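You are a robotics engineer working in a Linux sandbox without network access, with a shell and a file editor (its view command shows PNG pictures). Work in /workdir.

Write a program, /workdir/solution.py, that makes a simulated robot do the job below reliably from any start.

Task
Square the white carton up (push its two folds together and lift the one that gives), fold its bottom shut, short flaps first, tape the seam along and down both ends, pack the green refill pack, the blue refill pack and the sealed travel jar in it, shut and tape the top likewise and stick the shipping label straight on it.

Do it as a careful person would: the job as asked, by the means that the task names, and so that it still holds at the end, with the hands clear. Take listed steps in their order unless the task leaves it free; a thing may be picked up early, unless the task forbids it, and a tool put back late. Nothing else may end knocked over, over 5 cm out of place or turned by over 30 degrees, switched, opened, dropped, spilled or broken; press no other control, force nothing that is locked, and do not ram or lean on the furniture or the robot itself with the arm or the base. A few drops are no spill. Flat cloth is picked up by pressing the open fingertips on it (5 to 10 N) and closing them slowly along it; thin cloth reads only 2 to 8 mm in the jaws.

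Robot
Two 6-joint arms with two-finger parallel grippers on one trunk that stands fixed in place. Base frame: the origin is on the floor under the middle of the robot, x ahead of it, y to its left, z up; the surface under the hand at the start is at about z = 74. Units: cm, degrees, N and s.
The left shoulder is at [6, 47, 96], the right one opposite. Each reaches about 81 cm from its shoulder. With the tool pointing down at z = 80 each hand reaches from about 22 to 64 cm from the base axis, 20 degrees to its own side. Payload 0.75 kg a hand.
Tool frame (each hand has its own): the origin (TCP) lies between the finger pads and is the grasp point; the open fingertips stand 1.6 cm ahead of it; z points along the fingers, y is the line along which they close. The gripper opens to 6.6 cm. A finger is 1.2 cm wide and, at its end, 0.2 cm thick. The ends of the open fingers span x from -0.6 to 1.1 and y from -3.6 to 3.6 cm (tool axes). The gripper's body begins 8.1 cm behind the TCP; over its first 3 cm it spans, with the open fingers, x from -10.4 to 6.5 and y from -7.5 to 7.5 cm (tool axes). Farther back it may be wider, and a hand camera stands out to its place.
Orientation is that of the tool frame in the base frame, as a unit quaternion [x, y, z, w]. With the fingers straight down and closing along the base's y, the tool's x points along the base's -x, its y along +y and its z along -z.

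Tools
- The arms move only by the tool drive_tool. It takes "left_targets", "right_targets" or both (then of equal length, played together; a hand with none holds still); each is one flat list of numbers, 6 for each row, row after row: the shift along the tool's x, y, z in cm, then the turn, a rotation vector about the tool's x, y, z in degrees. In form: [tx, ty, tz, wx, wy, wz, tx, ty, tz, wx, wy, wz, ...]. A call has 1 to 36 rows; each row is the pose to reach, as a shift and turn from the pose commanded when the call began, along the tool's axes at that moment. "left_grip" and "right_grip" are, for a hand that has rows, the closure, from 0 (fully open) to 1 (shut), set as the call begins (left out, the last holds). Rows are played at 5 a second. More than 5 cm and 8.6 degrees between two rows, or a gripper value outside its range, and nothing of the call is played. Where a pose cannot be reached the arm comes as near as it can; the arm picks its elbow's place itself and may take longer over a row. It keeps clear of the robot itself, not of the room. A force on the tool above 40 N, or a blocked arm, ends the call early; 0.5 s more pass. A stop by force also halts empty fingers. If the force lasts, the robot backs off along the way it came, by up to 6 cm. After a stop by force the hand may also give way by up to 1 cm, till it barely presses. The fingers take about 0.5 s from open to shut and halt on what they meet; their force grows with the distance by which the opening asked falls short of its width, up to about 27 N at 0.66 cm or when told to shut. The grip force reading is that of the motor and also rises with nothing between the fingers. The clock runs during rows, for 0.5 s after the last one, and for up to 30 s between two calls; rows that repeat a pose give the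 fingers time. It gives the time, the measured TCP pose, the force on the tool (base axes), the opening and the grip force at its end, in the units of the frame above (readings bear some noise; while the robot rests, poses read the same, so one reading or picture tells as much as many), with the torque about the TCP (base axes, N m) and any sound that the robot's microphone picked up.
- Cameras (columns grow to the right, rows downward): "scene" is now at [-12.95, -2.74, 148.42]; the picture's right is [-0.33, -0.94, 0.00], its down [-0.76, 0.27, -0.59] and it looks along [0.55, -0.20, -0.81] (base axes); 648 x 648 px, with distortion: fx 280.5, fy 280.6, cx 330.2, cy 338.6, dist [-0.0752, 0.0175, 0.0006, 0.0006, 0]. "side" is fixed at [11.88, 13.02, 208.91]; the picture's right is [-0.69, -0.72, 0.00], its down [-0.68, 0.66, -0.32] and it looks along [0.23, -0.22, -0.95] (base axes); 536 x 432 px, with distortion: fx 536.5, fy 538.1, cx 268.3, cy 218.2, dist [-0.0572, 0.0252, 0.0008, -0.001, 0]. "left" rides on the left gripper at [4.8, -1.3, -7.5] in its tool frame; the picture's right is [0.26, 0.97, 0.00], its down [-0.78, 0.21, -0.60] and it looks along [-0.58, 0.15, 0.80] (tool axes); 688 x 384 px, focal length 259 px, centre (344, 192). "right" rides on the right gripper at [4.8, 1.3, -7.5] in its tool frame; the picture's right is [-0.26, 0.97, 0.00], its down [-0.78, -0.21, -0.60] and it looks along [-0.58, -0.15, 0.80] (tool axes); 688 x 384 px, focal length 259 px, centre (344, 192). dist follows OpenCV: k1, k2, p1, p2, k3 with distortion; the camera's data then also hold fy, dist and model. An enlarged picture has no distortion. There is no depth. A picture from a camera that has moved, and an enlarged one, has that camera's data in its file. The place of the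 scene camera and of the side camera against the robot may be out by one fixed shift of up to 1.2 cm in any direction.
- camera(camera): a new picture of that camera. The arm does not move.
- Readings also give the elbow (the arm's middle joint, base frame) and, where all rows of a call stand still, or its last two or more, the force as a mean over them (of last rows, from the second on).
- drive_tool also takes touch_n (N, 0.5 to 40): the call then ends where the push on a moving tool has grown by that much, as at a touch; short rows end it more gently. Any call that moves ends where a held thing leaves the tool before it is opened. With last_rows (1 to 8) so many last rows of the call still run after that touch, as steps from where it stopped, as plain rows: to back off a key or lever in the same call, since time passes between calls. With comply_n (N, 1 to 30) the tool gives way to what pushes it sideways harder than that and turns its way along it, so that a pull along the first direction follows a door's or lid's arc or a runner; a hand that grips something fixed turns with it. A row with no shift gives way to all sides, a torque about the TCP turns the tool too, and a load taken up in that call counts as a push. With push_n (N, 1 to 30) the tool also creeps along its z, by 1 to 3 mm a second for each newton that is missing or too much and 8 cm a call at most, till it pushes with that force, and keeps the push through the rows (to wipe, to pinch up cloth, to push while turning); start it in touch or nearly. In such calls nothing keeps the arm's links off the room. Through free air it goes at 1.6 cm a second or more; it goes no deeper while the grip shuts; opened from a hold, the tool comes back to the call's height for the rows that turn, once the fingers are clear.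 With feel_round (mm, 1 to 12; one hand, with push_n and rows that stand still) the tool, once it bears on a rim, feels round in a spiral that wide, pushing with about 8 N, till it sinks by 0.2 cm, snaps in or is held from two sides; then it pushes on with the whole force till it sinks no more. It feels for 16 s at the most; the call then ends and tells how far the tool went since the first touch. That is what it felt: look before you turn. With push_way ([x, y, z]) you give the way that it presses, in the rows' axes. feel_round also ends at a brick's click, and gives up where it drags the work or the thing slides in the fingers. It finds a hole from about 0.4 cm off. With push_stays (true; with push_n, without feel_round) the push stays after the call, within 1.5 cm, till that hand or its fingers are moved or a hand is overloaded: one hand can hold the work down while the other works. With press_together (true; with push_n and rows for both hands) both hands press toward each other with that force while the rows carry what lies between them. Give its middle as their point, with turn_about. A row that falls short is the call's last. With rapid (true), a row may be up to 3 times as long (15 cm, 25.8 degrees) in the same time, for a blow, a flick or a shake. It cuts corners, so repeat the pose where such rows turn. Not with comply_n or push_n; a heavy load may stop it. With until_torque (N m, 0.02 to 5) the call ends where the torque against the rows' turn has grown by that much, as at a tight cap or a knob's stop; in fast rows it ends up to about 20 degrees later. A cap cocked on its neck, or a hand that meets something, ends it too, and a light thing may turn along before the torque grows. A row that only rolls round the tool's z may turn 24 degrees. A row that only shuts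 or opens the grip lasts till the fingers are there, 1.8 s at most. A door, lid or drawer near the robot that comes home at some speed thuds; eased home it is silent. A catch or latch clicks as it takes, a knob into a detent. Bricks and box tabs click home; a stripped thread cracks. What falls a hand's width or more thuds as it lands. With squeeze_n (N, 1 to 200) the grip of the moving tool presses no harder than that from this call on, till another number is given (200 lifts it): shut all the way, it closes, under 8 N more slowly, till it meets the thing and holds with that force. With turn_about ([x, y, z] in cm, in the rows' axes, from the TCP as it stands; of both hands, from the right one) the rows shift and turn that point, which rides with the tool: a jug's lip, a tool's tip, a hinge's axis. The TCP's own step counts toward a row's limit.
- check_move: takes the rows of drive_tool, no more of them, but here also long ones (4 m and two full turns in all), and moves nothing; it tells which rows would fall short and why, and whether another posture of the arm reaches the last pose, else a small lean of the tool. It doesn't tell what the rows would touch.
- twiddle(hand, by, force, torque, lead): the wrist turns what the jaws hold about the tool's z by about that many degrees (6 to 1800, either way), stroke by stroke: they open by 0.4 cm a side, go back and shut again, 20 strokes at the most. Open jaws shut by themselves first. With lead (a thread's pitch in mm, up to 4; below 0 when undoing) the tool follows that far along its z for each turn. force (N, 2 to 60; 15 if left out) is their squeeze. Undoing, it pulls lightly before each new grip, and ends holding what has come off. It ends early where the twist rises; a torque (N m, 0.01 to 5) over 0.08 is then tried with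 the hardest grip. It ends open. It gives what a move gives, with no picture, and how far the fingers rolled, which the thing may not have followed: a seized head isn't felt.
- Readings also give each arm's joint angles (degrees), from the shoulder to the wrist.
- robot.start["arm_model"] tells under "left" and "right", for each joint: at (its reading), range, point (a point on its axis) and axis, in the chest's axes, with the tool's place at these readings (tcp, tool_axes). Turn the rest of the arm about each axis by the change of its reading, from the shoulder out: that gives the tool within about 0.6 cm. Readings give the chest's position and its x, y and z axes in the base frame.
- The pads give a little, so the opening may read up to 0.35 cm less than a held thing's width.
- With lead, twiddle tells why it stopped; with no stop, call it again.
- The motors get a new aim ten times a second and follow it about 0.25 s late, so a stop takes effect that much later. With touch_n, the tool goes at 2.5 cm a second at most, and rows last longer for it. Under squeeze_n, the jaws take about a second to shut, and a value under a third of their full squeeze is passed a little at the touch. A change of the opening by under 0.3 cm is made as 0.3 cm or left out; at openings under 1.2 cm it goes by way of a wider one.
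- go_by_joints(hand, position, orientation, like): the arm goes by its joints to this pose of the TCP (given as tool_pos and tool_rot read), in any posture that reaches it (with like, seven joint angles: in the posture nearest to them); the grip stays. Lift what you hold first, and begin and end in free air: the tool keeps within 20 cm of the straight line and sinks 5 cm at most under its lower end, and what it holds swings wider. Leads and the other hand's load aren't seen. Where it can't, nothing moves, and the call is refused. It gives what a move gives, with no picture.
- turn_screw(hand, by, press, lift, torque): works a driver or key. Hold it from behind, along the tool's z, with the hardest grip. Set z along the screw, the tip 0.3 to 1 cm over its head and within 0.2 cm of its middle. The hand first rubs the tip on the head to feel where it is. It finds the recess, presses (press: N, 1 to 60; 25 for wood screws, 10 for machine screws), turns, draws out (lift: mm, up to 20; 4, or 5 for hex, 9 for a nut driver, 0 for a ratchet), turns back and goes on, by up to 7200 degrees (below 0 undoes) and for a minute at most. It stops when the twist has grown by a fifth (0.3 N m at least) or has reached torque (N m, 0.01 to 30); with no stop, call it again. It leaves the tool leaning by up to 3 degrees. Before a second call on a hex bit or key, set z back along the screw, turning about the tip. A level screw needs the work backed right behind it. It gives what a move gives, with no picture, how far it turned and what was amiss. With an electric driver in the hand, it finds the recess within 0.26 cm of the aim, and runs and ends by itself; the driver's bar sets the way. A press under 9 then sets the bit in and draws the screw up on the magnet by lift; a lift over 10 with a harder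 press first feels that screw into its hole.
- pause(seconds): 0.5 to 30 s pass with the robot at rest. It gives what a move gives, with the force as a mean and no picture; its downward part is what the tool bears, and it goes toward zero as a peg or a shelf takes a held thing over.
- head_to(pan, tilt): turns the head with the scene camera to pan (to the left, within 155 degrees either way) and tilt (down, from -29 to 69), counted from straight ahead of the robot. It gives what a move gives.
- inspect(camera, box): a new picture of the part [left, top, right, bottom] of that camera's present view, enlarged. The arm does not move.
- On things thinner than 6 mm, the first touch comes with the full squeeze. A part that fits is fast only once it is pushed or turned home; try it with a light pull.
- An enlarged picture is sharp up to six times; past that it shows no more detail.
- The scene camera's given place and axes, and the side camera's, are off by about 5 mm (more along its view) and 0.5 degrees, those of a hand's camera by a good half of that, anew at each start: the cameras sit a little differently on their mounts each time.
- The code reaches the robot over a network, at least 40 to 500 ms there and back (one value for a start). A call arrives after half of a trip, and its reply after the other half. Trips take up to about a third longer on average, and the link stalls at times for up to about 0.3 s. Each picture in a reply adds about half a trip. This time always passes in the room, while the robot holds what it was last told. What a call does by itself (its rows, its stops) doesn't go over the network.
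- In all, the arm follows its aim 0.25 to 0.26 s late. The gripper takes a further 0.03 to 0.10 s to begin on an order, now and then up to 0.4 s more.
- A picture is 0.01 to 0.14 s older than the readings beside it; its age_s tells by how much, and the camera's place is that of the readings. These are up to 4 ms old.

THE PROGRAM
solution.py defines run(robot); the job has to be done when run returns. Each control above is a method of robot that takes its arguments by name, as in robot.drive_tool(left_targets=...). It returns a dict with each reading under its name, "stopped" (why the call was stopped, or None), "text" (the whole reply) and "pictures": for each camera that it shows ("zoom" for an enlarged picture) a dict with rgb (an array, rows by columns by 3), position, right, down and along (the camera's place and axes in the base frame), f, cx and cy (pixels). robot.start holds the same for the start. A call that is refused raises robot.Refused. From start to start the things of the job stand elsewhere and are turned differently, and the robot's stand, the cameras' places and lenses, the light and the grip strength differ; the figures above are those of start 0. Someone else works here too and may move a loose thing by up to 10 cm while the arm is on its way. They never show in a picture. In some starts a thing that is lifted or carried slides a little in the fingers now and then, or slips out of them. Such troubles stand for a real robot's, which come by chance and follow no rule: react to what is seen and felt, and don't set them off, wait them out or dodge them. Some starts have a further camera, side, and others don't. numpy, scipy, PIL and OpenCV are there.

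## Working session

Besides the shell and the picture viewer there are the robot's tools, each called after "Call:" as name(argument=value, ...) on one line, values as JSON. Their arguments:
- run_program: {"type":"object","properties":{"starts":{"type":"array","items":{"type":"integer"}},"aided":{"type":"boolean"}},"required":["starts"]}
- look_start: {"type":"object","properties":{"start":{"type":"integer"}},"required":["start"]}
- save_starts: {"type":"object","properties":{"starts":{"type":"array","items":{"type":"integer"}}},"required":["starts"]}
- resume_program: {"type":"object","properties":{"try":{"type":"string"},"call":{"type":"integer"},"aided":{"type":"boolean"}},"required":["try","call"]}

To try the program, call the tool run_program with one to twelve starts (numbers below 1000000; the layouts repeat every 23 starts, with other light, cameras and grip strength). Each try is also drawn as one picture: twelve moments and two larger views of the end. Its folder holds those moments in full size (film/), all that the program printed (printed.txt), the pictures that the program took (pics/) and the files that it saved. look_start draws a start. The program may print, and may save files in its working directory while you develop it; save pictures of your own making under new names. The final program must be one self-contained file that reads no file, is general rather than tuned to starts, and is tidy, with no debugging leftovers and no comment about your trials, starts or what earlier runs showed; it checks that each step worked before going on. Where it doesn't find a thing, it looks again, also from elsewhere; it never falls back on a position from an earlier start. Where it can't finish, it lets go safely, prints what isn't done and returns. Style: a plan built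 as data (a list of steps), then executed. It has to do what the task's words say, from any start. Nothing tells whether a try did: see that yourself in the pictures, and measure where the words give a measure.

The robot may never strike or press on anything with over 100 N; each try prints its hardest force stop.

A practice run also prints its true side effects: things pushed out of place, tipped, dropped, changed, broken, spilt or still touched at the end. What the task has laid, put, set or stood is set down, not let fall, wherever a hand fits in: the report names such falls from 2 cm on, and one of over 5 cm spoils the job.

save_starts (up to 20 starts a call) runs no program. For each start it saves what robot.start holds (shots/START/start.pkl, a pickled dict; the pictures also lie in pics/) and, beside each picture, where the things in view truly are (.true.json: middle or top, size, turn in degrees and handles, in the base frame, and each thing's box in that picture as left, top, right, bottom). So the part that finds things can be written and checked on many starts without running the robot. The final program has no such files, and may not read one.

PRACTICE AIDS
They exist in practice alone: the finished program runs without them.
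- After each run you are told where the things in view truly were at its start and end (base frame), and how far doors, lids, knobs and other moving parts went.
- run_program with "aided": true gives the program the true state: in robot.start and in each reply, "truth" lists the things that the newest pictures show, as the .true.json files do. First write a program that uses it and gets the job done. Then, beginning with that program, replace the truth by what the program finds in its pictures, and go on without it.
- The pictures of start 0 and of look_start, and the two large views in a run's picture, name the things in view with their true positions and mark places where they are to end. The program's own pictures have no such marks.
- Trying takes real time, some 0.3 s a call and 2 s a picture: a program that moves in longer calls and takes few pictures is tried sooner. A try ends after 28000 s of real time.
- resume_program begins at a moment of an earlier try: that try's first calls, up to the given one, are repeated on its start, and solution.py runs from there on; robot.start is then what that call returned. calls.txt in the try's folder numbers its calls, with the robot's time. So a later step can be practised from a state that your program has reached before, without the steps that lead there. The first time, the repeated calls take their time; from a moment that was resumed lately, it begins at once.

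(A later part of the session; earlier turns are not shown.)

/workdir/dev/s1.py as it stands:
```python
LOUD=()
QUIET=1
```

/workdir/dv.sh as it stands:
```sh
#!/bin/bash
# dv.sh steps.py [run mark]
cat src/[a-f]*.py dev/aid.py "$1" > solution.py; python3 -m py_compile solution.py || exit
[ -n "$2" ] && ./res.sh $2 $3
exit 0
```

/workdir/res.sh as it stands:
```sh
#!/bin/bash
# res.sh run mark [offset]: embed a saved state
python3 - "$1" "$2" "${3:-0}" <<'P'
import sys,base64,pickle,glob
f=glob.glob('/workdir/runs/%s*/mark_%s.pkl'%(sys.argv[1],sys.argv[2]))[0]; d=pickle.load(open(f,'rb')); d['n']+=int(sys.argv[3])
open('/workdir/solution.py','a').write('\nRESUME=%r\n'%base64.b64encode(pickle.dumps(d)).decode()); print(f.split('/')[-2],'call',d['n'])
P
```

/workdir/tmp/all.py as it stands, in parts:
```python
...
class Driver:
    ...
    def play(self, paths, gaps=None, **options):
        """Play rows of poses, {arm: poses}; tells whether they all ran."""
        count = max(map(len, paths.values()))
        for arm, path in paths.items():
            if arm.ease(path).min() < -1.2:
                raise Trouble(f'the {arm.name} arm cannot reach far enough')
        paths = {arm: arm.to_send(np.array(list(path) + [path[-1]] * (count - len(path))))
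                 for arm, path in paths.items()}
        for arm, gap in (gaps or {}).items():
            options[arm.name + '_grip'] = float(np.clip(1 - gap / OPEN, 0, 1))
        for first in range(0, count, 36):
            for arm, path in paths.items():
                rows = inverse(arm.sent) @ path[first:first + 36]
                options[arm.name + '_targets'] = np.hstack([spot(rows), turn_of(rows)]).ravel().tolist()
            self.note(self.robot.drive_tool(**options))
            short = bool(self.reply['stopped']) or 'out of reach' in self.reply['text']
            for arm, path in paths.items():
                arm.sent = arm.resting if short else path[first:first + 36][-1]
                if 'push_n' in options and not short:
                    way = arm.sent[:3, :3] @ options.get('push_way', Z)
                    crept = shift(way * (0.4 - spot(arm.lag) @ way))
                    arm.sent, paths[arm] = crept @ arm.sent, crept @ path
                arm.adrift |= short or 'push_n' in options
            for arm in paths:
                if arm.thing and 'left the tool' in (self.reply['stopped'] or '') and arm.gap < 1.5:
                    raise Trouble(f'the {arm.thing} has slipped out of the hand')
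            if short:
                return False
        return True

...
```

```bash
cd /workdir && ./dv.sh dev/s1.py
```

```text
(no output)
```

Call:
run_program(starts=[1163,1170,1160,1169,1171,1156,1154,1167,1157,1168], aided=true)

```text
start 1163: the program ran to its end; ended at 1032 s after 481 calls; force stops 3, the hardest at 46 N; side effects: order box back bottom is still touched; picture: runs/149_start1163/film.png
truly, at the start (base frame, cm): white carton middle [46.9, -30.2, 74.2], turned -77.0 degrees; refill pack middle [35.0, -9.2, 76.0], turned -98.0 degrees; white carton inside top [41.5, -31.4, 81.8], turned -77.0 degrees; refill pack middle [47.3, -4.1, 76.0], turned 80.0 degrees; sealed travel jar middle [50.5, 15.8, 79.1], turned -137.0 degrees; shipping label middle [63.4, -5.2, 81.5], turned -91.0 degrees; white carton left bottom flap middle [36.8, -28.9, 74.8], turned to 0.0 degrees (shut 90.0, open 0.0); white carton front bottom flap middle [37.2, -32.4, 74.2], turned to 0.0 degrees (shut 90.0, open 0.0); white carton left wall middle [46.1, -26.8, 74.8], turned to 2.0 degrees (shut 90.0, open 0.0); white carton left top flap middle [55.3, -24.6, 74.8], turned to 0.0 degrees (shut 90.0, open 0.0); white carton back bottom flap middle [40.6, -47.0, 75.1], turned to 0.0 degrees (shut 90.0, open 0.0); white carton front top flap middle [56.5, -28.0, 74.2], turned to 0.0 degrees (shut 90.0, open 0.0); white carton back wall middle [50.2, -44.8, 75.1], turned to 178.0 degrees (shut 90.0, open 0.0); label feeder middle [66.0, -5.3, 77.7], turned -91.0 degrees; white carton back top flap middle [59.9, -42.6, 75.1], turned to 0.0 degrees (shut 90.0, open 0.0)
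truly, at the end (base frame, cm): refill pack middle [57.6, 21.1, 76.0], turned 2.0 degrees; white carton inside top [19.1, -35.2, 79.5], turned -90.0 degrees; refill pack middle [39.8, 28.8, 76.0], turned 2.0 degrees; sealed travel jar middle [59.1, 29.3, 79.1], turned -135.0 degrees; shipping label middle [63.4, -5.2, 81.5], turned -91.0 degrees; white carton right wall middle [24.5, -46.1, 80.8], turned to 92.4 degrees (shut 90.0, open 0.0); white carton right top flap middle [33.7, -46.0, 82.9], turned to 1.1 degrees (shut 90.0, open 0.0); white carton back wall middle [22.7, -34.5, 88.2], turned to 87.6 degrees (shut 90.0, open 0.0); white carton back top flap middle [32.4, -34.5, 90.4], turned to 1.6 degrees (shut 90.0, open 0.0); white carton back bottom flap middle [17.6, -34.5, 83.1], turned to 89.0 degrees (shut 90.0, open 0.0)
truly, parts that move: white carton left bottom flap turns from 90 (shut) to 0 (open) degrees: 0 at the start, 0 to 172 on the way, 99.5 at the end; white carton front bottom flap turns from 90 (shut) to 0 (open) degrees: 0 at the start, 0 to 91.1 on the way, 88.1 at the end; white carton left wall turns from 90 (shut) to 0 (open) degrees: 2 at the start, 2 to 135 on the way, 92.4 at the end; white carton left top flap turns from 90 (shut) to 0 (open) degrees: 0 at the start, -1.7 to 12.5 on the way, 1.1 at the end; white carton back bottom flap turns from 90 (shut) to 0 (open) degrees: 0 at the start, -3.9 to 91.3 on the way, 89 at the end; white carton front top flap turns from 90 (shut) to 0 (open) degrees: 0 at the start, 0 to 2.1 on the way, 0.9 at the end; white carton back wall turns from 90 (shut) to 0 (open) degrees: 178 at the start, 45 to 178 on the way, 87.6 at the end; white carton back top flap turns from 90 (shut) to 0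 (open) degrees: 0 at the start, -3.2 to 10.1 on the way, 1.6 at the end
TROUBLE 11 tape_top () Trouble('the roller has left the carton') [('tape_top', 1953), ('roll', 1927)] call 376
TROUBLE 7 shut_long_flaps () Trouble('the carton is not to be seen') [('see_carton', 1201), ('see_standing', 2449), ('see_standing', 1145)] call 422
TROUBLE 7 shut_long_flaps () Trouble('the carton is not to be seen') [('see_carton', 1201), ('see_standing', 2449), ('see_standing', 1145)] call 450
TROUBLE 7 shut_long_flaps () Trouble('the carton is not to be seen') [('see_carton', 1201), ('see_standing', 2449), ('see_standing', 1145)] call 469
end 481 Not done: shut and tape the bottom; turn it over; spread its far flap; pack the green refill pack; p

start 1170: the program ran to its end; ended at 1249 s after 594 calls; force stops 1, the hardest at 43 N; side effects: none; picture: runs/149_start1170/film.png
truly, at the start (base frame, cm): white carton middle [34.3, -27.7, 74.2], turned -76.0 degrees; refill pack middle [25.2, 10.7, 76.0], turned -135.0 degrees; white carton inside top [29.0, -29.0, 81.8], turned -76.0 degrees; refill pack middle [27.7, -3.8, 76.0], turned -168.0 degrees; sealed travel jar middle [37.9, 23.2, 79.1], turned -118.0 degrees; shipping label middle [42.4, -0.1, 81.5], turned -73.0 degrees; label feeder middle [44.9, 0.6, 77.7], turned -73.0 degrees; white carton back wall middle [37.9, -42.3, 75.1], turned to 178.0 degrees (shut 90.0, open 0.0); white carton back top flap middle [47.5, -39.9, 75.1], turned to 0.0 degrees (shut 90.0, open 0.0); white carton front top flap middle [43.9, -25.3, 74.2], turned to 0.0 degrees (shut 90.0, open 0.0); white carton back bottom flap middle [28.3, -44.6, 75.1], turned to 0.0 degrees (shut 90.0, open 0.0); white carton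 left wall middle [33.5, -24.3, 74.8], turned to 2.0 degrees (shut 90.0, open 0.0); white carton left top flap middle [42.7, -22.0, 74.8], turned to 0.0 degrees (shut 90.0, open 0.0); white carton front bottom flap middle [24.7, -30.1, 74.2], turned to 0.0 degrees (shut 90.0, open 0.0); white carton left bottom flap middle [24.3, -26.6, 74.8], turned to 0.0 degrees (shut 90.0, open 0.0); blue tape gun middle [44.3, -61.6, 76.9], turned -10.0 degrees
truly, at the end (base frame, cm): white carton middle [37.3, -10.7, 80.2], turned -88.0 degrees; refill pack middle [30.6, -3.9, 76.7], turned -1.0 degrees; white carton inside top [29.6, -11.0, 74.8], turned -88.0 degrees; refill pack middle [30.7, -18.1, 76.7], turned 6.0 degrees; sealed travel jar middle [32.4, -11.5, 79.5], turned -115.0 degrees; shipping label middle [29.4, 4.7, 74.0], turned -74.0 degrees; blue tape gun middle [43.5, -62.0, 76.9], turned -10.0 degrees
truly, parts that move: white carton back wall turns from 90 (shut) to 0 (open) degrees: 178 at the start, 45 to 178 on the way, 90.6 at the end; white carton back top flap turns from 90 (shut) to 0 (open) degrees: 0 at the start, -3.1 to 90.7 on the way, 52.3 at the end; white carton front top flap turns from 90 (shut) to 0 (open) degrees: 0 at the start, -89.7 to 91 on the way, 53.7 at the end; white carton back bottom flap turns from 90 (shut) to 0 (open) degrees: 0 at the start, -6.6 to 91.4 on the way, 90 at the end; white carton left wall turns from 90 (shut) to 0 (open) degrees: 2 at the start, 2 to 135 on the way, 89.4 at the end; white carton left top flap turns from 90 (shut) to 0 (open) degrees: 0 at the start, -1.3 to 160.9 on the way, 96.2 at the end; white carton front bottom flap turns from 90 (shut) to 0 (open) degrees: 0 at the start, -0.8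 to 91.2 on the way, 90 at the end; white carton left bottom flap turns from 90 (shut) to 0 (open) degrees: 0 at the start, 0 to 172 on the way, 89.7 at the end
TROUBLE 21 shut_long_flaps () Trouble('the right arm was stopped on its way') [('shut_long_flaps', 1763), ('park', 449), ('travel', 441)] call 482
TROUBLE 21 shut_long_flaps () Trouble('the right arm was stopped on its way') [('shut_long_flaps', 1763), ('park', 449), ('travel', 441)] call 521
TROUBLE 21 shut_long_flaps () Trouble('the right arm was stopped on its way') [('shut_long_flaps', 1763), ('park', 449), ('travel', 441)] call 553
TROUBLE 21 shut_long_flaps () Trouble('the right arm was stopped on its way') [('shut_long_flaps', 1763), ('park', 449), ('travel', 441)] call 584
end 594 Not done: shut and tape the top; stick the label on

start 1160: the program ran to its end; ended at 2008 s after 890 calls; force stops 0; side effects: none; picture: runs/149_start1160/film.png
truly, at the start (base frame, cm): white carton middle [31.0, -12.7, 74.2], turned -75.0 degrees; refill pack middle [28.6, 12.8, 76.0], turned -54.0 degrees; white carton inside top [25.7, -14.1, 81.8], turned -75.0 degrees; refill pack middle [27.4, 30.8, 76.0], turned 111.0 degrees; sealed travel jar middle [44.6, 24.7, 79.1], turned 83.0 degrees; shipping label middle [43.1, 10.7, 81.5], turned -64.0 degrees; white carton left wall middle [30.1, -9.3, 74.8], turned to 2.0 degrees (shut 90.0, open 0.0); white carton left top flap middle [39.3, -6.9, 74.8], turned to 0.0 degrees (shut 90.0, open 0.0); white carton front top flap middle [40.6, -10.2, 74.2], turned to 0.0 degrees (shut 90.0, open 0.0); label feeder middle [45.5, 11.9, 77.7], turned -64.0 degrees; white carton left bottom flap middle [20.9, -11.8, 74.8], turned to 0.0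 degrees (shut 90.0, open 0.0); white carton front bottom flap middle [21.4, -15.3, 74.2], turned to 0.0 degrees (shut 90.0, open 0.0); white carton back wall middle [34.8, -27.2, 75.1], turned to 178.0 degrees (shut 90.0, open 0.0); white carton back top flap middle [44.4, -24.7, 75.1], turned to 0.0 degrees (shut 90.0, open 0.0); white carton back bottom flap middle [25.3, -29.8, 75.1], turned to 0.0 degrees (shut 90.0, open 0.0)
truly, at the end (base frame, cm): white carton middle [42.4, -12.5, 80.2], turned -93.0 degrees; refill pack middle [35.5, -5.9, 76.7], turned -4.0 degrees; white carton inside top [34.7, -12.1, 74.8], turned -93.0 degrees; refill pack middle [34.8, -19.9, 76.7], turned 2.0 degrees; sealed travel jar middle [36.7, -12.9, 79.5], turned 82.0 degrees; shipping label middle [37.5, -12.1, 86.4], turned 177.0 degrees; blue tape gun middle [34.1, -56.1, 76.9], turned 20.0 degrees
truly, parts that move: white carton left wall turns from 90 (shut) to 0 (open) degrees: 2 at the start, 2 to 135 on the way, 89.7 at the end; white carton left top flap turns from 90 (shut) to 0 (open) degrees: 0 at the start, -1.3 to 162.6 on the way, 99.4 at the end; white carton front top flap turns from 90 (shut) to 0 (open) degrees: 0 at the start, -87.9 to 91.2 on the way, 90.9 at the end; white carton left bottom flap turns from 90 (shut) to 0 (open) degrees: 0 at the start, 0 to 172 on the way, 89.7 at the end; white carton front bottom flap turns from 90 (shut) to 0 (open) degrees: 0 at the start, -1.5 to 91.4 on the way, 90 at the end; white carton back wall turns from 90 (shut) to 0 (open) degrees: 178 at the start, 45 to 178 on the way, 90.3 at the end; white carton back top flap turns from 90 (shut) to 0 (open) degrees: 0 at the start, -2.8 to 91.2 on the way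, 90.7 at the end; white carton back bottom flap turns from 90 (shut) to 0 (open) degrees: 0 at the start, -3.6 to 91.6 on the way, 90 at the end
TROUBLE 25 tape_top () Trouble('the tape does not take on the seam') [('tape_top', 1960)] call 646
end 890 The carton is packed, taped and labelled.

start 1169: the program ran to its end; ended at 812 s after 396 calls; force stops 0; side effects: none; picture: runs/149_start1169/film.png
truly, at the start (base frame, cm): white carton middle [41.1, -24.4, 74.2], turned -88.0 degrees; refill pack middle [29.1, 13.2, 76.0], turned -68.0 degrees; white carton inside top [35.6, -24.6, 81.8], turned -88.0 degrees; refill pack middle [24.8, -4.4, 76.0], turned 132.0 degrees; sealed travel jar middle [51.0, 10.7, 79.1], turned 162.0 degrees; shipping label middle [48.6, -3.2, 81.5], turned -82.0 degrees; label feeder middle [51.1, -2.9, 77.7], turned -82.0 degrees; white carton back bottom flap middle [31.6, -39.7, 75.1], turned to 0.0 degrees (shut 90.0, open 0.0); white carton back wall middle [41.5, -39.4, 75.1], turned to 178.0 degrees (shut 90.0, open 0.0); white carton front bottom flap middle [31.2, -24.7, 74.2], turned to 0.0 degrees (shut 90.0, open 0.0); white carton left bottom flap middle [31.5, -21.1, 74.8], turned to 0.0 degrees (shut 90.0, open 0.0); white carton left wall middle [41.0, -20.9, 74.8], turned to 2.0 degrees (shut 90.0, open 0.0); white carton back top flap middle [51.4, -39.1, 75.1], turned to 0.0 degrees (shut 90.0, open 0.0); white carton front top flap middle [51.0, -24.1, 74.2], turned to 0.0 degrees (shut 90.0, open 0.0); white carton left top flap middle [50.5, -20.6, 74.8], turned to 0.0 degrees (shut 90.0, open 0.0)
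truly, at the end (base frame, cm): white carton middle [22.0, -12.5, 87.6], turned -89.0 degrees; refill pack middle [59.8, 33.7, 76.0], turned 1.0 degrees; white carton inside top [29.6, -12.4, 93.1], turned -89.0 degrees; refill pack middle [35.8, 33.5, 76.0], turned -179.0 degrees; sealed travel jar middle [47.2, 33.9, 79.1], turned 163.0 degrees; shipping label middle [48.6, -3.2, 81.5], turned -82.0 degrees; blue tape gun middle [46.3, -64.3, 76.9], turned -10.0 degrees
truly, parts that move: white carton back bottom flap turns from 90 (shut) to 0 (open) degrees: 0 at the start, -6.6 to 90.8 on the way, 90.7 at the end; white carton back wall turns from 90 (shut) to 0 (open) degrees: 178 at the start, 45 to 178 on the way, 92.5 at the end; white carton front bottom flap turns from 90 (shut) to 0 (open) degrees: 0 at the start, -1.2 to 90.6 on the way, 90.6 at the end; white carton left bottom flap turns from 90 (shut) to 0 (open) degrees: 0 at the start, 0 to 172 on the way, 100.7 at the end; white carton left wall turns from 90 (shut) to 0 (open) degrees: 2 at the start, 2 to 135 on the way, 87.5 at the end; white carton back top flap turns from 90 (shut) to 0 (open) degrees: 0 at the start, -3 to 4 on the way, 0.2 at the end; white carton front top flap turns from 90 (shut) to 0 (open) degrees: 0 at the start, -2.6 to 5.1 on the way, 1.4 at the end; white carton left top flap turns from 90 (shut) to 0 (open) degrees: 0 at the start, 0 to 4 on the way, 0.9 at the end
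TROUBLE 15 turn_over () Trouble('the left arm was stopped on its way') [('turn_over', 2044), ('travel', 441)] call 358
TROUBLE 15 turn_over () Trouble('the left arm was stopped on its way') [('turn_over', 2044), ('travel', 441)] call 368
TROUBLE 15 turn_over () Trouble('the left arm was stopped on its way') [('turn_over', 2044), ('travel', 441)] call 378
TROUBLE 15 turn_over () Trouble('the left arm was stopped on its way') [('turn_over', 2044), ('travel', 441)] call 388
end 396 Not done: turn it over; spread its far flap; pack the green refill pack; pack the blue refill pack;

start 1171: the program ran to its end; ended at 1667 s after 755 calls; force stops 0; side effects: order box is still touched; picture: runs/149_start1171/film.png
truly, at the start (base frame, cm): white carton middle [44.1, -21.1, 74.2], turned -76.0 degrees; refill pack middle [41.7, -1.8, 76.0], turned -27.0 degrees; white carton inside top [38.8, -22.5, 81.8], turned -76.0 degrees; refill pack middle [39.7, 24.7, 76.0], turned -168.0 degrees; sealed travel jar middle [44.0, 9.8, 79.1], turned -98.0 degrees; shipping label middle [56.5, 0.2, 81.5], turned -78.0 degrees; white carton left bottom flap middle [34.0, -20.1, 74.8], turned to 0.0 degrees (shut 90.0, open 0.0); white carton front bottom flap middle [34.5, -23.6, 74.2], turned to 0.0 degrees (shut 90.0, open 0.0); white carton left wall middle [43.2, -17.7, 74.8], turned to 2.0 degrees (shut 90.0, open 0.0); label feeder middle [59.1, 0.7, 77.7], turned -78.0 degrees; white carton back bottom flap middle [38.3, -38.1, 75.1], turned to 0.0 degrees (shut 90.0, open 0.0); white carton left top flap middle [52.4, -15.3, 74.8], turned to 0.0 degrees (shut 90.0, open 0.0); white carton back wall middle [47.8, -35.6, 75.1], turned to 178.0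 degrees (shut 90.0, open 0.0); white carton front top flap middle [53.7, -18.6, 74.2], turned to 0.0 degrees (shut 90.0, open 0.0); white carton back top flap middle [57.4, -33.1, 75.1], turned to 0.0 degrees (shut 90.0, open 0.0)
truly, at the end (base frame, cm): white carton middle [19.5, -12.9, 84.1], turned -100.0 degrees; refill pack middle [44.7, 33.6, 76.0], turned 2.0 degrees; white carton inside top [24.5, -14.4, 92.0], turned -100.0 degrees; refill pack middle [59.4, 33.7, 76.0], turned 0.0 degrees; sealed travel jar middle [59.9, 25.8, 79.1], turned -99.0 degrees; shipping label middle [56.5, 0.2, 81.5], turned -78.0 degrees
truly, parts that move: white carton left bottom flap turns from 90 (shut) to 0 (open) degrees: 0 at the start, -2.5 to 165.6 on the way, 97.2 at the end; white carton front bottom flap turns from 90 (shut) to 0 (open) degrees: 0 at the start, -1 to 91.8 on the way, 90.3 at the end; white carton left wall turns from 90 (shut) to 0 (open) degrees: 2 at the start, 2 to 135 on the way, 89.3 at the end; white carton back bottom flap turns from 90 (shut) to 0 (open) degrees: 0 at the start, -2.6 to 92.1 on the way, 90.2 at the end; white carton left top flap turns from 90 (shut) to 0 (open) degrees: 0 at the start, -3.7 to 8.5 on the way, 1.9 at the end; white carton back wall turns from 90 (shut) to 0 (open) degrees: 178 at the start, 45 to 178 on the way, 90.7 at the end; white carton front top flap turns from 90 (shut) to 0 (open) degrees: 0 at the start, -1.5 to 1.3 on the way, -1.1 at the end; white carton back top flap turns from 90 (shut) to 0 (open) degrees: 0 at the start, -4.3 to 1.5 on the way, -0.7 at the end
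TROUBLE 5 stand_up () Trouble('the carton is not to be seen') [('stand_up', 1663), ('see_standing', 2449), ('see_standing', 1145)] call 169
TROUBLE 11 tape_top () Trouble('the tape does not take on the seam') [('tape_top', 1960)] call 386
TROUBLE 11 tape_top () Trouble('the tape does not take on the seam') [('tape_top', 1960)] call 585
TROUBLE 11 tape_top () Trouble('the roller has left the carton') [('tape_top', 1953), ('roll', 1927)] call 715
TROUBLE 7 shut_long_flaps () Trouble('the long flaps are not shut') [('shut_long_flaps', 1770)] call 744
end 755 Not done: shut and tape the bottom; turn it over; spread its far flap; pack the green refill pack; p

start 1156: the program ran to its end; ended at 1315 s after 649 calls; force stops 1, the hardest at 40 N; side effects: none; picture: runs/149_start1156/film.png
truly, at the start (base frame, cm): white carton middle [53.6, -18.5, 74.2], turned -92.0 degrees; refill pack middle [32.7, -15.0, 76.0], turned -104.0 degrees; white carton inside top [48.2, -18.2, 81.8], turned -92.0 degrees; refill pack middle [31.2, -0.3, 76.0], turned -91.0 degrees; sealed travel jar middle [32.5, 17.5, 79.1], turned 90.0 degrees; shipping label middle [52.8, 2.6, 81.5], turned -59.0 degrees; white carton left bottom flap middle [44.3, -14.5, 74.8], turned to 0.0 degrees (shut 90.0, open 0.0); white carton front bottom flap middle [43.7, -18.0, 74.2], turned to 0.0 degrees (shut 90.0, open 0.0); white carton back bottom flap middle [43.1, -33.0, 75.1], turned to 0.0 degrees (shut 90.0, open 0.0); white carton left wall middle [53.8, -14.9, 74.8], turned to 2.0 degrees (shut 90.0, open 0.0); label feeder middle [55.0, 3.9, 77.7], turned -59.0 degrees; white carton back wall middle [53.0, -33.4, 75.1], turned to 178.0 degrees (shut 90.0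, open 0.0)
truly, at the end (base frame, cm): white carton middle [41.1, -0.8, 80.2], turned -89.0 degrees; refill pack middle [34.2, 6.2, 76.7], turned 178.0 degrees; refill pack middle [35.0, -7.8, 76.7], turned 6.0 degrees; sealed travel jar middle [59.0, 34.7, 79.1], turned 90.0 degrees; shipping label middle [57.4, -1.2, 81.4], turned -12.0 degrees
truly, parts that move: white carton left bottom flap turns from 90 (shut) to 0 (open) degrees: 0 at the start, 0 to 172 on the way, 90 at the end; white carton front bottom flap turns from 90 (shut) to 0 (open) degrees: 0 at the start, 0 to 90.7 on the way, 90.3 at the end; white carton back bottom flap turns from 90 (shut) to 0 (open) degrees: 0 at the start, -5.5 to 90.9 on the way, 90.1 at the end; white carton left wall turns from 90 (shut) to 0 (open) degrees: 2 at the start, 2 to 135 on the way, 87.5 at the end; white carton back wall turns from 90 (shut) to 0 (open) degrees: 178 at the start, 45 to 178 on the way, 92.5 at the end; white carton left top flap turns from 90 (shut) to 0 (open) degrees: 0 at the start, -2 to 2.5 on the way, -2 at the end; white carton front top flap turns from 90 (shut) to 0 (open) degrees: 0 at the start, -93.9 to 9.4 on the way, -48.3 at the end; white carton right bottom flap turns from 90 (shut) to 0 (open) degrees: -0 at the start, -0 to 172 on the way, 90 at the end
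TROUBLE 10 tape_left_wall () Trouble('the roller does not get onto the carton') [('tape_left_wall', 1918)] call 248
TROUBLE 16 spread_flap () Trouble('the carton is not to be seen') [('spread_flap', 2084), ('see_standing', 2449), ('see_standing', 1145)] call 478
TROUBLE 19 pack ('jar', 0) Trouble('the left arm cannot reach far enough') [('pack', 2141), ('travel', 428)] call 556
TROUBLE 19 pack ('jar', 0) Trouble('the left arm cannot reach far enough') [('pack', 2141), ('travel', 428)] call 583
TROUBLE 19 pack ('jar', 0) Trouble('the left arm cannot reach far enough') [('pack', 2141), ('travel', 428)] call 610
TROUBLE 19 pack ('jar', 0) Trouble('the left arm cannot reach far enough') [('pack', 2141), ('travel', 428)] call 636
end 649 Not done: pack the travel jar; fold the short flaps of the top; shut and tape the top; stick the lab

start 1154: the program ran to its end; ended at 1560 s after 719 calls; force stops 0; side effects: none; picture: runs/149_start1154/film.png
truly, at the start (base frame, cm): white carton middle [41.8, -15.2, 74.2], turned -83.0 degrees; refill pack middle [27.1, 10.4, 76.0], turned -79.0 degrees; white carton inside top [36.3, -15.9, 81.8], turned -83.0 degrees; refill pack middle [36.3, 15.5, 76.0], turned 77.0 degrees; sealed travel jar middle [42.0, 28.5, 79.1], turned 160.0 degrees; shipping label middle [46.7, 13.5, 81.5], turned -83.0 degrees; white carton left bottom flap middle [31.9, -12.9, 74.8], turned to 0.0 degrees (shut 90.0, open 0.0); label feeder middle [49.3, 13.8, 77.7], turned -83.0 degrees; white carton front bottom flap middle [32.0, -16.4, 74.2], turned to 0.0 degrees (shut 90.0, open 0.0); white carton left wall middle [41.3, -11.7, 74.8], turned to 2.0 degrees (shut 90.0, open 0.0); white carton back bottom flap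 middle [33.9, -31.3, 75.1], turned to 0.0 degrees (shut 90.0, open 0.0); white carton left top flap middle [50.7, -10.4, 74.8], turned to 0.0 degrees (shut 90.0, open 0.0); white carton front top flap middle [51.6, -13.9, 74.2], turned to 0.0 degrees (shut 90.0, open 0.0); white carton back wall middle [43.7, -30.0, 75.1], turned to 178.0 degrees (shut 90.0, open 0.0); white carton back top flap middle [53.5, -28.7, 75.1], turned to 0.0 degrees (shut 90.0, open 0.0)
truly, at the end (base frame, cm): white carton middle [42.3, -11.5, 80.2], turned -90.0 degrees; refill pack middle [35.0, -4.7, 76.7], turned -2.0 degrees; white carton inside top [34.7, -11.4, 74.8], turned -90.0 degrees; refill pack middle [35.2, -19.2, 76.7], turned 4.0 degrees; sealed travel jar middle [36.4, -12.0, 79.5], turned 159.0 degrees; shipping label middle [37.4, -11.3, 86.5], turned 180.0 degrees
truly, parts that move: white carton left bottom flap turns from 90 (shut) to 0 (open) degrees: 0 at the start, 0 to 172 on the way, 89.7 at the end; white carton front bottom flap turns from 90 (shut) to 0 (open) degrees: 0 at the start, 0 to 91.5 on the way, 90 at the end; white carton left wall turns from 90 (shut) to 0 (open) degrees: 2 at the start, 2 to 135 on the way, 89.7 at the end; white carton back bottom flap turns from 90 (shut) to 0 (open) degrees: 0 at the start, -8.4 to 91.4 on the way, 90 at the end; white carton left top flap turns from 90 (shut) to 0 (open) degrees: 0 at the start, -0.2 to 161.2 on the way, 97.6 at the end; white carton front top flap turns from 90 (shut) to 0 (open) degrees: 0 at the start, -67.9 to 90.9 on the way, 90.5 at the end; white carton back wall turns from 90 (shut) to 0 (open) degrees: 178 at the start, 45 to 178 on the way, 90.3 at the end; white carton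 back top flap turns from 90 (shut) to 0 (open) degrees: 0 at the start, -1.2 to 90.9 on the way, 90.7 at the end
TROUBLE 21 shut_long_flaps () Trouble('the right arm was stopped on its way') [('shut_long_flaps', 1763), ('park', 449), ('travel', 441)] call 478
end 719 The carton is packed, taped and labelled.

start 1167: the program ran to its end; ended at 1498 s after 822 calls; force stops 1, the hardest at 40 N; side effects: order box is still touched; picture: runs/149_start1167/film.png
truly, at the start (base frame, cm): white carton middle [48.7, -21.4, 74.2], turned -89.0 degrees; refill pack middle [36.1, 2.4, 76.0], turned -91.0 degrees; white carton inside top [43.2, -21.5, 81.8], turned -89.0 degrees; refill pack middle [47.1, 1.5, 76.0], turned -15.0 degrees; sealed travel jar middle [44.9, 25.3, 79.1], turned 49.0 degrees; shipping label middle [60.5, 8.2, 81.5], turned -96.0 degrees; white carton left bottom flap middle [39.1, -18.1, 74.8], turned to 0.0 degrees (shut 90.0, open 0.0); white carton front bottom flap middle [38.8, -21.6, 74.2], turned to 0.0 degrees (shut 90.0, open 0.0); white carton left wall middle [48.6, -17.9, 74.8], turned to 2.0 degrees (shut 90.0, open 0.0); label feeder middle [63.1, 7.9, 77.7], turned -96.0 degrees; white carton back bottom flap middle [39.2, -36.6, 75.1], turned to 0.0 degrees (shut 90.0, open 0.0); white carton back wall middle [49.0, -36.4, 75.1], turned to 178.0 degrees (shut 90.0, open 0.0); white carton left top flap middle [58.1, -17.6, 74.8], turned to 0.0 degrees (shut 90.0, open 0.0); white carton front top flap middle [58.5, -21.1, 74.2], turned to 0.0 degrees (shut 90.0, open 0.0)
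truly, at the end (base frame, cm): white carton middle [21.0, -15.0, 85.7], turned -110.0 degrees; refill pack middle [41.2, 30.3, 76.0], turned -1.0 degrees; white carton inside top [27.0, -17.7, 92.5], turned -110.0 degrees; refill pack middle [46.5, 38.6, 76.0], turned -1.0 degrees; sealed travel jar middle [58.7, 38.7, 79.1], turned 50.0 degrees; shipping label middle [61.1, 8.8, 81.5], turned -97.0 degrees
truly, parts that move: white carton left bottom flap turns from 90 (shut) to 0 (open) degrees: 0 at the start, 0 to 170.2 on the way, 97.1 at the end; white carton front bottom flap turns from 90 (shut) to 0 (open) degrees: 0 at the start, 0 to 90.2 on the way, 89.6 at the end; white carton left wall turns from 90 (shut) to 0 (open) degrees: 2 at the start, 2 to 135 on the way, 88.9 at the end; white carton back bottom flap turns from 90 (shut) to 0 (open) degrees: 0 at the start, -10.2 to 91.1 on the way, 90.6 at the end; white carton back wall turns from 90 (shut) to 0 (open) degrees: 178 at the start, 45 to 178 on the way, 91.1 at the end; white carton left top flap turns from 90 (shut) to 0 (open) degrees: 0 at the start, -3.4 to 12.3 on the way, 0 at the end; white carton front top flap turns from 90 (shut) to 0 (open) degrees: 0 at the start, -0.2 to 1.3 on the way, -0.2 at the end; white carton back top flap turns from 90 (shut) to 0 (open) degrees: 0 at the start, -7.5 to 1.5 on the way, -0.6 at the end
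TROUBLE 11 tape_top () Trouble('the roller has left the carton') [('tape_top', 1953), ('roll', 1927)] call 290
TROUBLE 11 tape_top () Trouble('the tape does not take on the seam') [('tape_top', 1960)] call 496
TROUBLE 11 tape_top () Trouble('the tape does not take on the seam') [('tape_top', 1960)] call 696
TROUBLE 11 tape_top () Trouble('the roller has left the carton') [('tape_top', 1953), ('roll', 1927)] call 801
end 822 Not done: shut and tape the bottom; turn it over; spread its far flap; pack the green refill pack; p

start 1157: the program ran to its end; ended at 1654 s after 733 calls; force stops 0; side effects: none; picture: runs/149_start1157/film.png
truly, at the start (base frame, cm): white carton middle [42.5, -16.9, 74.2], turned -96.0 degrees; refill pack middle [26.9, 6.0, 76.0], turned -102.0 degrees; white carton inside top [37.1, -16.4, 81.8], turned -96.0 degrees; refill pack middle [37.2, 5.2, 76.0], turned -70.0 degrees; sealed travel jar middle [33.4, 33.1, 79.1], turned -39.0 degrees; shipping label middle [47.2, 9.1, 81.5], turned -84.0 degrees; white carton left bottom flap middle [33.4, -12.5, 74.8], turned to 0.0 degrees (shut 90.0, open 0.0); white carton front bottom flap middle [32.6, -16.0, 74.2], turned to 0.0 degrees (shut 90.0, open 0.0); white carton left wall middle [42.8, -13.4, 74.8], turned to 2.0 degrees (shut 90.0, open 0.0); label feeder middle [49.8, 9.4, 77.7], turned -84.0 degrees; white carton back bottom flap middle [31.2, -30.9, 75.1], turned to 0.0 degrees (shut 90.0, open 0.0); white carton left top flap middle [52.3, -14.3, 74.8], turned to 0.0 degrees (shut 90.0, open 0.0); white carton back wall middle [41.0, -31.8, 75.1], turned to 178.0 degrees (shut 90.0, open 0.0); white carton front top flap middle [52.3,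 -17.9, 74.2], turned to 0.0 degrees (shut 90.0, open 0.0); white carton back top flap middle [50.9, -32.8, 75.1], turned to 0.0 degrees (shut 90.0, open 0.0)
truly, at the end (base frame, cm): white carton middle [41.9, -14.3, 80.2], turned -98.0 degrees; refill pack middle [36.1, -6.6, 76.7], turned -11.0 degrees; white carton inside top [34.3, -13.2, 74.8], turned -98.0 degrees; refill pack middle [34.7, -20.9, 76.7], turned 177.0 degrees; sealed travel jar middle [36.3, -13.9, 79.5], turned -45.0 degrees; shipping label middle [37.0, -14.1, 86.5], turned 171.0 degrees; blue tape gun middle [42.8, -55.2, 76.9], turned 5.0 degrees
truly, parts that move: white carton left bottom flap turns from 90 (shut) to 0 (open) degrees: 0 at the start, 0 to 172 on the way, 89.7 at the end; white carton front bottom flap turns from 90 (shut) to 0 (open) degrees: 0 at the start, -1.5 to 90.6 on the way, 90 at the end; white carton left wall turns from 90 (shut) to 0 (open) degrees: 2 at the start, 2 to 135 on the way, 87.4 at the end; white carton back bottom flap turns from 90 (shut) to 0 (open) degrees: 0 at the start, -7.5 to 90.8 on the way, 90 at the end; white carton left top flap turns from 90 (shut) to 0 (open) degrees: 0 at the start, 0 to 160.9 on the way, 96.6 at the end; white carton back wall turns from 90 (shut) to 0 (open) degrees: 178 at the start, 45 to 178 on the way, 92.6 at the end; white carton front top flap turns from 90 (shut) to 0 (open) degrees: 0 at the start, -86.9 to 90.6 on the way, 90.2 at the end; white carton back top flap turns from 90 (shut) to 0 (open) degrees: 0 at the start, -3.3 to 90.5 on the way, 90.1 at the end
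TROUBLE 21 shut_long_flaps () Trouble('the right arm was stopped on its way') [('shut_long_flaps', 1763), ('park', 449), ('travel', 441)] call 487
end 733 The carton is packed, taped and labelled.

start 1168: the program ran to its end; ended at 393 s after 179 calls; force stops 0; side effects: order box left bottom is still touched; picture: runs/149_start1168/film.png
truly, at the start (base frame, cm): white carton middle [32.3, -8.5, 74.2], turned -80.0 degrees; refill pack middle [31.3, 12.2, 76.0], turned -168.0 degrees; white carton inside top [27.0, -9.5, 81.8], turned -80.0 degrees; refill pack middle [24.9, 40.0, 76.0], turned 179.0 degrees; sealed travel jar middle [31.0, 32.4, 79.1], turned -84.0 degrees; shipping label middle [47.2, 11.5, 81.5], turned -94.0 degrees; white carton left wall middle [31.7, -5.0, 74.8], turned to 2.0 degrees (shut 90.0, open 0.0); white carton left bottom flap middle [22.4, -6.7, 74.8], turned to 0.0 degrees (shut 90.0, open 0.0); white carton front bottom flap middle [22.6, -10.3, 74.2], turned to 0.0 degrees (shut 90.0, open 0.0); white carton left top flap middle [41.0, -3.3, 74.8], turned to 0.0 degrees (shut 90.0, open 0.0); white carton front top flap middle [42.1, -6.7, 74.2], turned to 0.0 degrees (shut 90.0, open 0.0); white carton back wall middle [35.0, -23.2, 75.1], turned to 178.0 degrees (shut 90.0, open 0.0); white carton back bottom flap middle [25.3, -25.0, 75.1], turned to 0.0 degrees (shut 90.0, open 0.0); white carton back top flap middle [44.7, -21.5, 75.1], turned to 0.0 degrees (shut 90.0, open 0.0); label feeder middle [49.8, 11.3, 77.7], turned -94.0 degrees
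truly, at the end (base frame, cm): white carton middle [33.1, -8.9, 76.8], turned -81.0 degrees; refill pack middle [46.6, 38.2, 76.0], turned 0.0 degrees; white carton inside top [27.4, -7.9, 84.3], turned -81.0 degrees; refill pack middle [24.9, 40.0, 76.0], turned 179.0 degrees; sealed travel jar middle [58.2, 38.5, 79.1], turned -83.0 degrees; shipping label middle [47.4, 11.5, 81.5], turned -94.0 degrees; blue tape gun middle [35.4, -58.4, 76.9], turned 26.0 degrees
truly, parts that move: white carton left wall turns from 90 (shut) to 0 (open) degrees: 2 at the start, 2 to 135 on the way, 114.2 at the end; white carton left bottom flap turns from 90 (shut) to 0 (open) degrees: 0 at the start, 0 to 10 on the way, 6.3 at the end; white carton front bottom flap turns from 90 (shut) to 0 (open) degrees: 0 at the start, 0 to 0.8 on the way, 0.8 at the end; white carton left top flap turns from 90 (shut) to 0 (open) degrees: 0 at the start, 0 to 21.8 on the way, 14.5 at the end; white carton front top flap turns from 90 (shut) to 0 (open) degrees: 0 at the start, 0 to 0.6 on the way, 0.6 at the end; white carton back wall turns from 90 (shut) to 0 (open) degrees: 178 at the start, 45 to 178 on the way, 65.8 at the end; white carton back bottom flap turns from 90 (shut) to 0 (open) degrees: 0 at the start, -5.7 to 0.4 on the way, -1.3 at the end; white carton back top flap turns from 90 (shut) to 0 (open) degrees: 0 at the start, -15 to 0 on the way, -4 at the end
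TROUBLE 4 square_up () Trouble('the right arm cannot reach far enough') [('square_up', 1631), ('drag_flat', 1564), ('travel', 428)] call 149
TROUBLE 4 square_up () Trouble('the right arm cannot reach far enough') [('square_up', 1634), ('bend_over', 1614), ('travel', 428)] call 158
TROUBLE 4 square_up () Trouble('the right arm cannot reach far enough') [('square_up', 1634), ('bend_over', 1614), ('travel', 428)] call 165
TROUBLE 4 square_up () Trouble('the right arm cannot reach far enough') [('square_up', 1634), ('bend_over', 1614), ('travel', 428)] call 172
end 179 Not done: square the carton up; stand it with its bottom up; fold the short flaps of the bottom; shu
```

```bash
cd /workdir; sed -n '/^#5 /,/TROUBLE 11/p' runs/149_start1163/log.txt | sed -E 's/drive_tool//' | cut -c1-200
```

```text
#5 stand_up done: call 175 t=402 cpu 6 margin 0.2 rss 356
   v18 top (35.1 -12.4 93.7 y-87) sh 81 [ 1.  1. -4.  3.] q 0.54 true (35.1 -12.3 y-87) z 93.5 tilt 2 sh 81 bbf=-1 fbf=0 lbf=0 rbf=0
   v19 top (35.0 -13.1 93.7 y-90) sh 90 [ 97. 103.  -4.   3.] q 0.54 true (35.0 -13.2 y-88) z 93.5 tilt 2 sh 88 bbf=-1 fbf=0 lbf=100 rbf=104
#6 fold_short_flaps done: call 188 t=447 cpu 5 margin 0.2 rss 356
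   v20 top (32.9 -13.3 93.7 y-95) sh 90 [ 97. 103.   2.  88.] q 0.48 true (33.4 -13.6 y-91) z 93.4 tilt 2 sh 87 bbf=90 fbf=1 lbf=100 rbf=104
   v21 top (33.5 -13.6 93.7 y-91) sh 90 [ 97. 103.  26.  88.] q 0.60 true (33.3 -13.7 y-91) z 93.4 tilt 2 sh 89 bbf=91 fbf=40 lbf=100 rbf=104
   v22 top (33.4 -13.6 93.7 y-92) sh 90 [ 97. 103.  88.  88.] q 0.56 true (33.3 -13.7 y-91) z 93.4 tilt 2 sh 89 bbf=91 fbf=87 lbf=100 rbf=105
#7 shut_long_flaps done: call 207 t=505 cpu 5 margin 0.2 rss 356
   v23 hand gun (65.8 -64.4 76.9 y11) -> (65.5 -63.5 76.9 y16) q 0.74 true (66.2 -65.0 76.9 y12)
   v24 held q 0.84 err [-0.2  0.  -0.3] grip [-24.4   3.6   0.2] pitch 27 off -0.2 -0.7 | roller [19.4 -0.6  3.2] lean 34 tilt -1.8 yaw -0.8
#8 take_gun done: call 222 t=538 cpu 3 margin 0.2 rss 356
   v25 held q 0.83 err [ 0.1  0.2 -0.4] grip [-24.6   3.7   0.1] pitch 26 off -0.9 -0.5 | roller [-14.1   0.2  -3.7] lean 15 tilt 1.0 yaw -1.0
   v26 held q 0.82 err [-0.   0.4 -0.2] grip [-24.6   3.7   0.1] pitch 25 off -0.9 -2.7 | roller [-13.6  -0.3  -5.9] lean 13 tilt -2.0 yaw -1.6
#9 reach_wall done: call 228 t=552 cpu 2 margin 0.2 rss 356
   v27 held q 0.83 err [ 0.1  0.1 -0.3] grip [-24.7   3.9   0.1] pitch 25 off 5.7 -1.7 | roller [-11.9  -0.   -4.8] lean 13 tilt -1.1 yaw 0.7
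   [236 ]  ['heard: rip']
   v28 held q 0.84 err [ 0.1  0.1 -0.1] grip [-24.7   3.8   0.2] pitch 25 off 5.7 -1.4 | roller [-11.8   0.1  -4.9] lean 13 tilt -1.1 yaw 0.7
   v29 held q 0.84 err [ 0.2 -0.1 -0.2] grip [-24.7   3.8   0.1] pitch 25 off 5.8 0.0 | roller [-11.6   0.1  -4. ] lean 16 tilt -1.0 yaw -1.1
   v30 held q 0.83 err [-0.  -0.1 -0.1] grip [-24.7   3.8   0.1] pitch 25 off 5.3 0.2 | roller [-11.5   0.1  -2. ] lean 19 tilt -1.0 yaw -1.3
   [242 ]  ['heard: rip']
   v31 held q 0.82 err [ 0.1  0.2 -0.3] grip [-24.7   3.8   0.2] pitch 25 off 5.4 -0.5 | roller [-10.6   0.    1.1] lean 24 tilt -1.0 yaw -0.3
   v32 held q 0.86 err [-0.1  0.1 -0.3] grip [-24.8   3.7   0.1] pitch 26 off 0.5 -0.7 | roller [-8.1 -0.3  1.3] lean 18 tilt -1.1 yaw -1.0
#10 tape_left_wall done: call 247 t=581 cpu 6 margin 0.2 rss 356
   [248 ]  ['heard: rip']
   v33 seam (32.6 -13.3 93.7 y-90) q 0.48 laid -8.5  || box [ 0.6  0.5 -0.3] y-0 t2 bbf=91 fbf=89
   v34 held q 0.83 err [ 0.1  0.  -0. ] grip [-24.8   3.8   0.1] pitch 27 off 0.6 -0.5 | roller [-7.8  0.7  1.2] lean 21 tilt -0.8 yaw 0.3
   v35 held q 0.82 err [ 0.1  0.3 -0.1] grip [-24.8   3.7   0.2] pitch 25 off -0.4 -3.0 | roller [-8.5  0.3  2.6] lean 20 tilt -1.1 yaw 0.8
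   v36 held q 0.82 err [ 0.1  0.  -0.1] grip [-24.8   3.6   0.1] pitch 25 off -0.6 0.0 | roller [-8.3 -0.1  2.7] lean 19 tilt -1.0 yaw -4.3
   [259 ]  ['heard: rip']
   v37 held q 0.83 err [ 0.2  0.1 -0.2] grip [-24.8   3.7   0.2] pitch 25 off -0.5 -2.0 | roller [-8.9  0.1  1.1] lean 22 tilt -0.1 yaw -2.1
   v38 seam (32.7 -13.4 93.7 y-90) q 0.50 laid -10.5  || box [ 0.5  0.4 -0.3] y0 t2 bbf=91 fbf=90
   v39 held q 0.84 err [-0.2  0.2 -0. ] grip [-24.7   3.8   0.1] pitch 24 off 3.5 -0.2 | roller [-9.  -0.1  1. ] lean 28 tilt 1.1 yaw -2.5
   v40 seam (32.7 -13.4 93.7 y-90) q 0.13 laid -10.5  || box [-1.1 -3.6 -0.3] y-22 t3 bbf=91 fbf=91
   v41 held q 0.83 err [-0.   0.  -0.1] grip [-24.7   3.9   0.1] pitch 25 off 6.1 -0.0 | roller [-10.   -0.3   1. ] lean 31 tilt 1.1 yaw -3.3
   [272 ]  ['heard: rip']
   [273 ]  ['heard: rip']
   v42 seam (32.7 -13.4 93.7 y-90) q 0.16 laid -5.5  || box [ 0.3 -2.8 -0.3] y-17 t2 bbf=91 fbf=91
   v43 held q 0.79 err [ 0.3  0.5 -0.6] grip [-24.6   3.8   0.2] pitch 24 off 6.8 1.7 | roller [-4.1  0.4  1.1] lean 28 tilt 2.0 yaw 0.2
   v44 held q 0.84 err [ 0.2  0.3 -0.5] grip [-24.8   3.7   0.2] pitch 23 off -0.3 -2.0 | roller [-6.1 -0.2  2.7] lean 22 tilt 1.0 yaw -1.8
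   [283 ]  ['heard: rip']
   v45 held q 0.87 err [-0.   0.3 -0.6] grip [-24.7   3.7   0.2] pitch 23 off -0.6 -0.0 | roller [-6.6 -0.1  1.1] lean 23 tilt 2.0 yaw -2.1
   v46 seam (32.7 -13.4 93.7 y-90) q 0.16 laid -7.5  || box [ 0.5 -2.7 -0.3] y-16 t2 bbf=91 fbf=90
   v47 held q 0.87 err [ 0.1  0.4 -0.7] grip [-24.7   3.9   0.1] pitch 22 off 5.8 1.0 | roller [-6.5 -0.2  1. ] lean 31 tilt 2.1 yaw -0.7
   [291 ]  ['heard: rip']
   v48 seam (32.7 -13.4 93.7 y-90) q 0.18 laid -1.5  || box [ 0.5 -2.7 -0.3] y-16 t2 bbf=91 fbf=90
   v49 held q 0.86 err [ 0.2  0.5 -0.7] grip [-24.6   3.9   0.2] pitch 22 off 6.8 0.5 | roller [-0.7 -0.2  1.1] lean 31 tilt 1.9 yaw -0.6
   v50 seam (32.7 -13.4 93.7 y-90) q 0.17 laid 4.5  || box [ 0.5 -2.7 -0.3] y-16 t2 bbf=91 fbf=90
   v51 held q 0.87 err [-0.2  0.2 -0.3] grip [-24.5   3.8   0.3] pitch 22 off 6.2 0.5 | roller [ 5.4 -0.3  1.1] lean 36 tilt 0.9 yaw 1.5
   [303 ]  ['heard: snap']
   v52 seam (32.7 -13.4 93.7 y-90) q 0.21 laid -2.5  || box [ 0.6 -2.5 -0.3] y-16 t2 bbf=91 fbf=90
   v53 held q 0.87 err [-0.1 -0.1 -0.3] grip [-24.5   3.8   0.2] pitch 22 off 8.6 2.1 | roller [9.5 0.1 1.2] lean 38 tilt 2.0 yaw 1.3
   v54 held q 0.86 err [ 0.   0.3 -0.7] grip [-24.7   3.7   0.1] pitch 23 off -1.4 -0.5 | roller [-2.8 -0.9  3. ] lean 23 tilt 1.1 yaw -1.8
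   v55 held q 0.86 err [-0.   0.5 -0.7] grip [-24.7   3.6   0.1] pitch 23 off -1.7 -1.5 | roller [-2.9 -0.4  3.4] lean 23 tilt 1.2 yaw -0.9
   v56 held q 0.84 err [ 0.2  0.4 -0.8] grip [-24.7   3.7   0.2] pitch 20 off 0.0 -0.5 | roller [-4.   1.3  1.3] lean 27 tilt 5.0 yaw 0.2
   v57 seam (32.7 -13.4 93.7 y-90) q 0.23 laid -4.5  || box [ 0.3 -4.4 -0.4] y-7 t3 bbf=91 fbf=90
   v58 held q 0.86 err [ 0.2  0.6 -1. ] grip [-24.5   4.    0.3] pitch 17 off 6.3 -0.5 | roller [-3.9  0.5  1.2] lean 35 tilt 3.9 yaw 1.0
   v59 held q 0.78 err [-0.   1.4 -1.9] grip [-24.7   3.7   0.2] pitch 18 off -1.2 -1.5 | roller [-5.3 -0.6  3.4] lean 22 tilt 6.0 yaw 1.6
   v60 held q 0.76 err [ 0.   1.1 -1.6] grip [-24.7   3.7   0.2] pitch 18 off -0.6 -1.2 | roller [-5.2 -1.1  4.8] lean 23 tilt 2.1 yaw -0.2
   v61 held q 0.73 err [-0.1  0.9 -1.9] grip [-24.7   3.7   0.3] pitch 14 off -0.8 -1.2 | roller [-5.   1.   1.4] lean 24 tilt 7.0 yaw 3.4
   v62 seam (32.7 -13.4 93.7 y-90) q 0.26 laid -7.5  || box [ 0.3 -4.4 -0.4] y-6 t3 bbf=91 fbf=90
   v63 held q 0.83 err [-0.   1.  -1.6] grip [-24.5   3.9   0.3] pitch 12 off 6.2 -1.2 | roller [-5.8 -0.3  1.1] lean 33 tilt 5.0 yaw -1.1
   v64 held q 0.67 err [-0.2  2.4 -2.7] grip [-24.8   3.7   0.4] pitch 13 off -0.5 -1.5 | roller [-8.6 -1.4  4.2] lean 20 tilt 7.0 yaw 3.4
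   v65 held q 0.67 err [-0.   1.6 -2.5] grip [-24.7   3.6   0.4] pitch 13 off -1.1 -1.2 | roller [-7.6 -2.1  5.6] lean 19 tilt 1.9 yaw 1.3
   v66 held q 0.71 err [ 0.   1.9 -2.4] grip [-24.7   3.6   0.4] pitch 13 off -0.7 -1.2 | roller [-7.9 -1.9  5.4] lean 20 tilt 4.0 yaw 0.1
   v67 held q 0.68 err [-0.2  2.1 -2.5] grip [-24.7   3.7   0.3] pitch 13 off -0.6 -1.7 | roller [-8.  -1.4  2. ] lean 22 tilt 4.1 yaw 3.4
   v68 seam (32.7 -13.4 93.7 y-90) q 0.34 laid -10.5  || box [ 0.2 -5.1 -0.5] y-1 t3 bbf=90 fbf=90
   v69 held q 0.69 err [ 0.1  1.8 -2.6] grip [-24.6   3.8   0.4] pitch 5 off 2.5 0.5 | roller [-7.3  0.8  1.4] lean 26 tilt 10.1 yaw 3.4
   v70 held q 0.58 err [ 0.   3.1 -4.3] grip [-24.7   3.6   0.5] pitch 6 off -1.0 -2.5 | roller [-8.  -2.6  5.2] lean 20 tilt 8.9 yaw 5.9
   v71 held q 0.63 err [ 0.   2.8 -3.8] grip [-24.7   3.6   0.5] pitch 6 off -1.2 -1.0 | roller [-8.2 -2.4  6.8] lean 20 tilt 4.9 yaw 1.0
   v72 held q 0.64 err [-0.2  3.5 -3.9] grip [-24.7   3.6   0.5] pitch 6 off -1.4 -3.0 | roller [-7.9 -3.1  6.3] lean 21 tilt 4.9 yaw 3.5
   v73 held q 0.65 err [-0.5  3.6 -3.7] grip [-24.7   3.6   0.5] pitch 6 off -1.5 -3.2 | roller [-8.5 -3.3  5.8] lean 20 tilt 2.9 yaw 4.4
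   v74 held q 0.59 err [ 0.1  2.4 -4.1] grip [-24.7   3.7   0.5] pitch 6 off -0.9 -1.7 | roller [-7.6 -3.4  2. ] lean 21 tilt 4.9 yaw 3.4
TROUBLE 11 tape_top () Trouble('the roller has left the carton') [('tape_top', 1953), ('roll', 1927)] call 376
```

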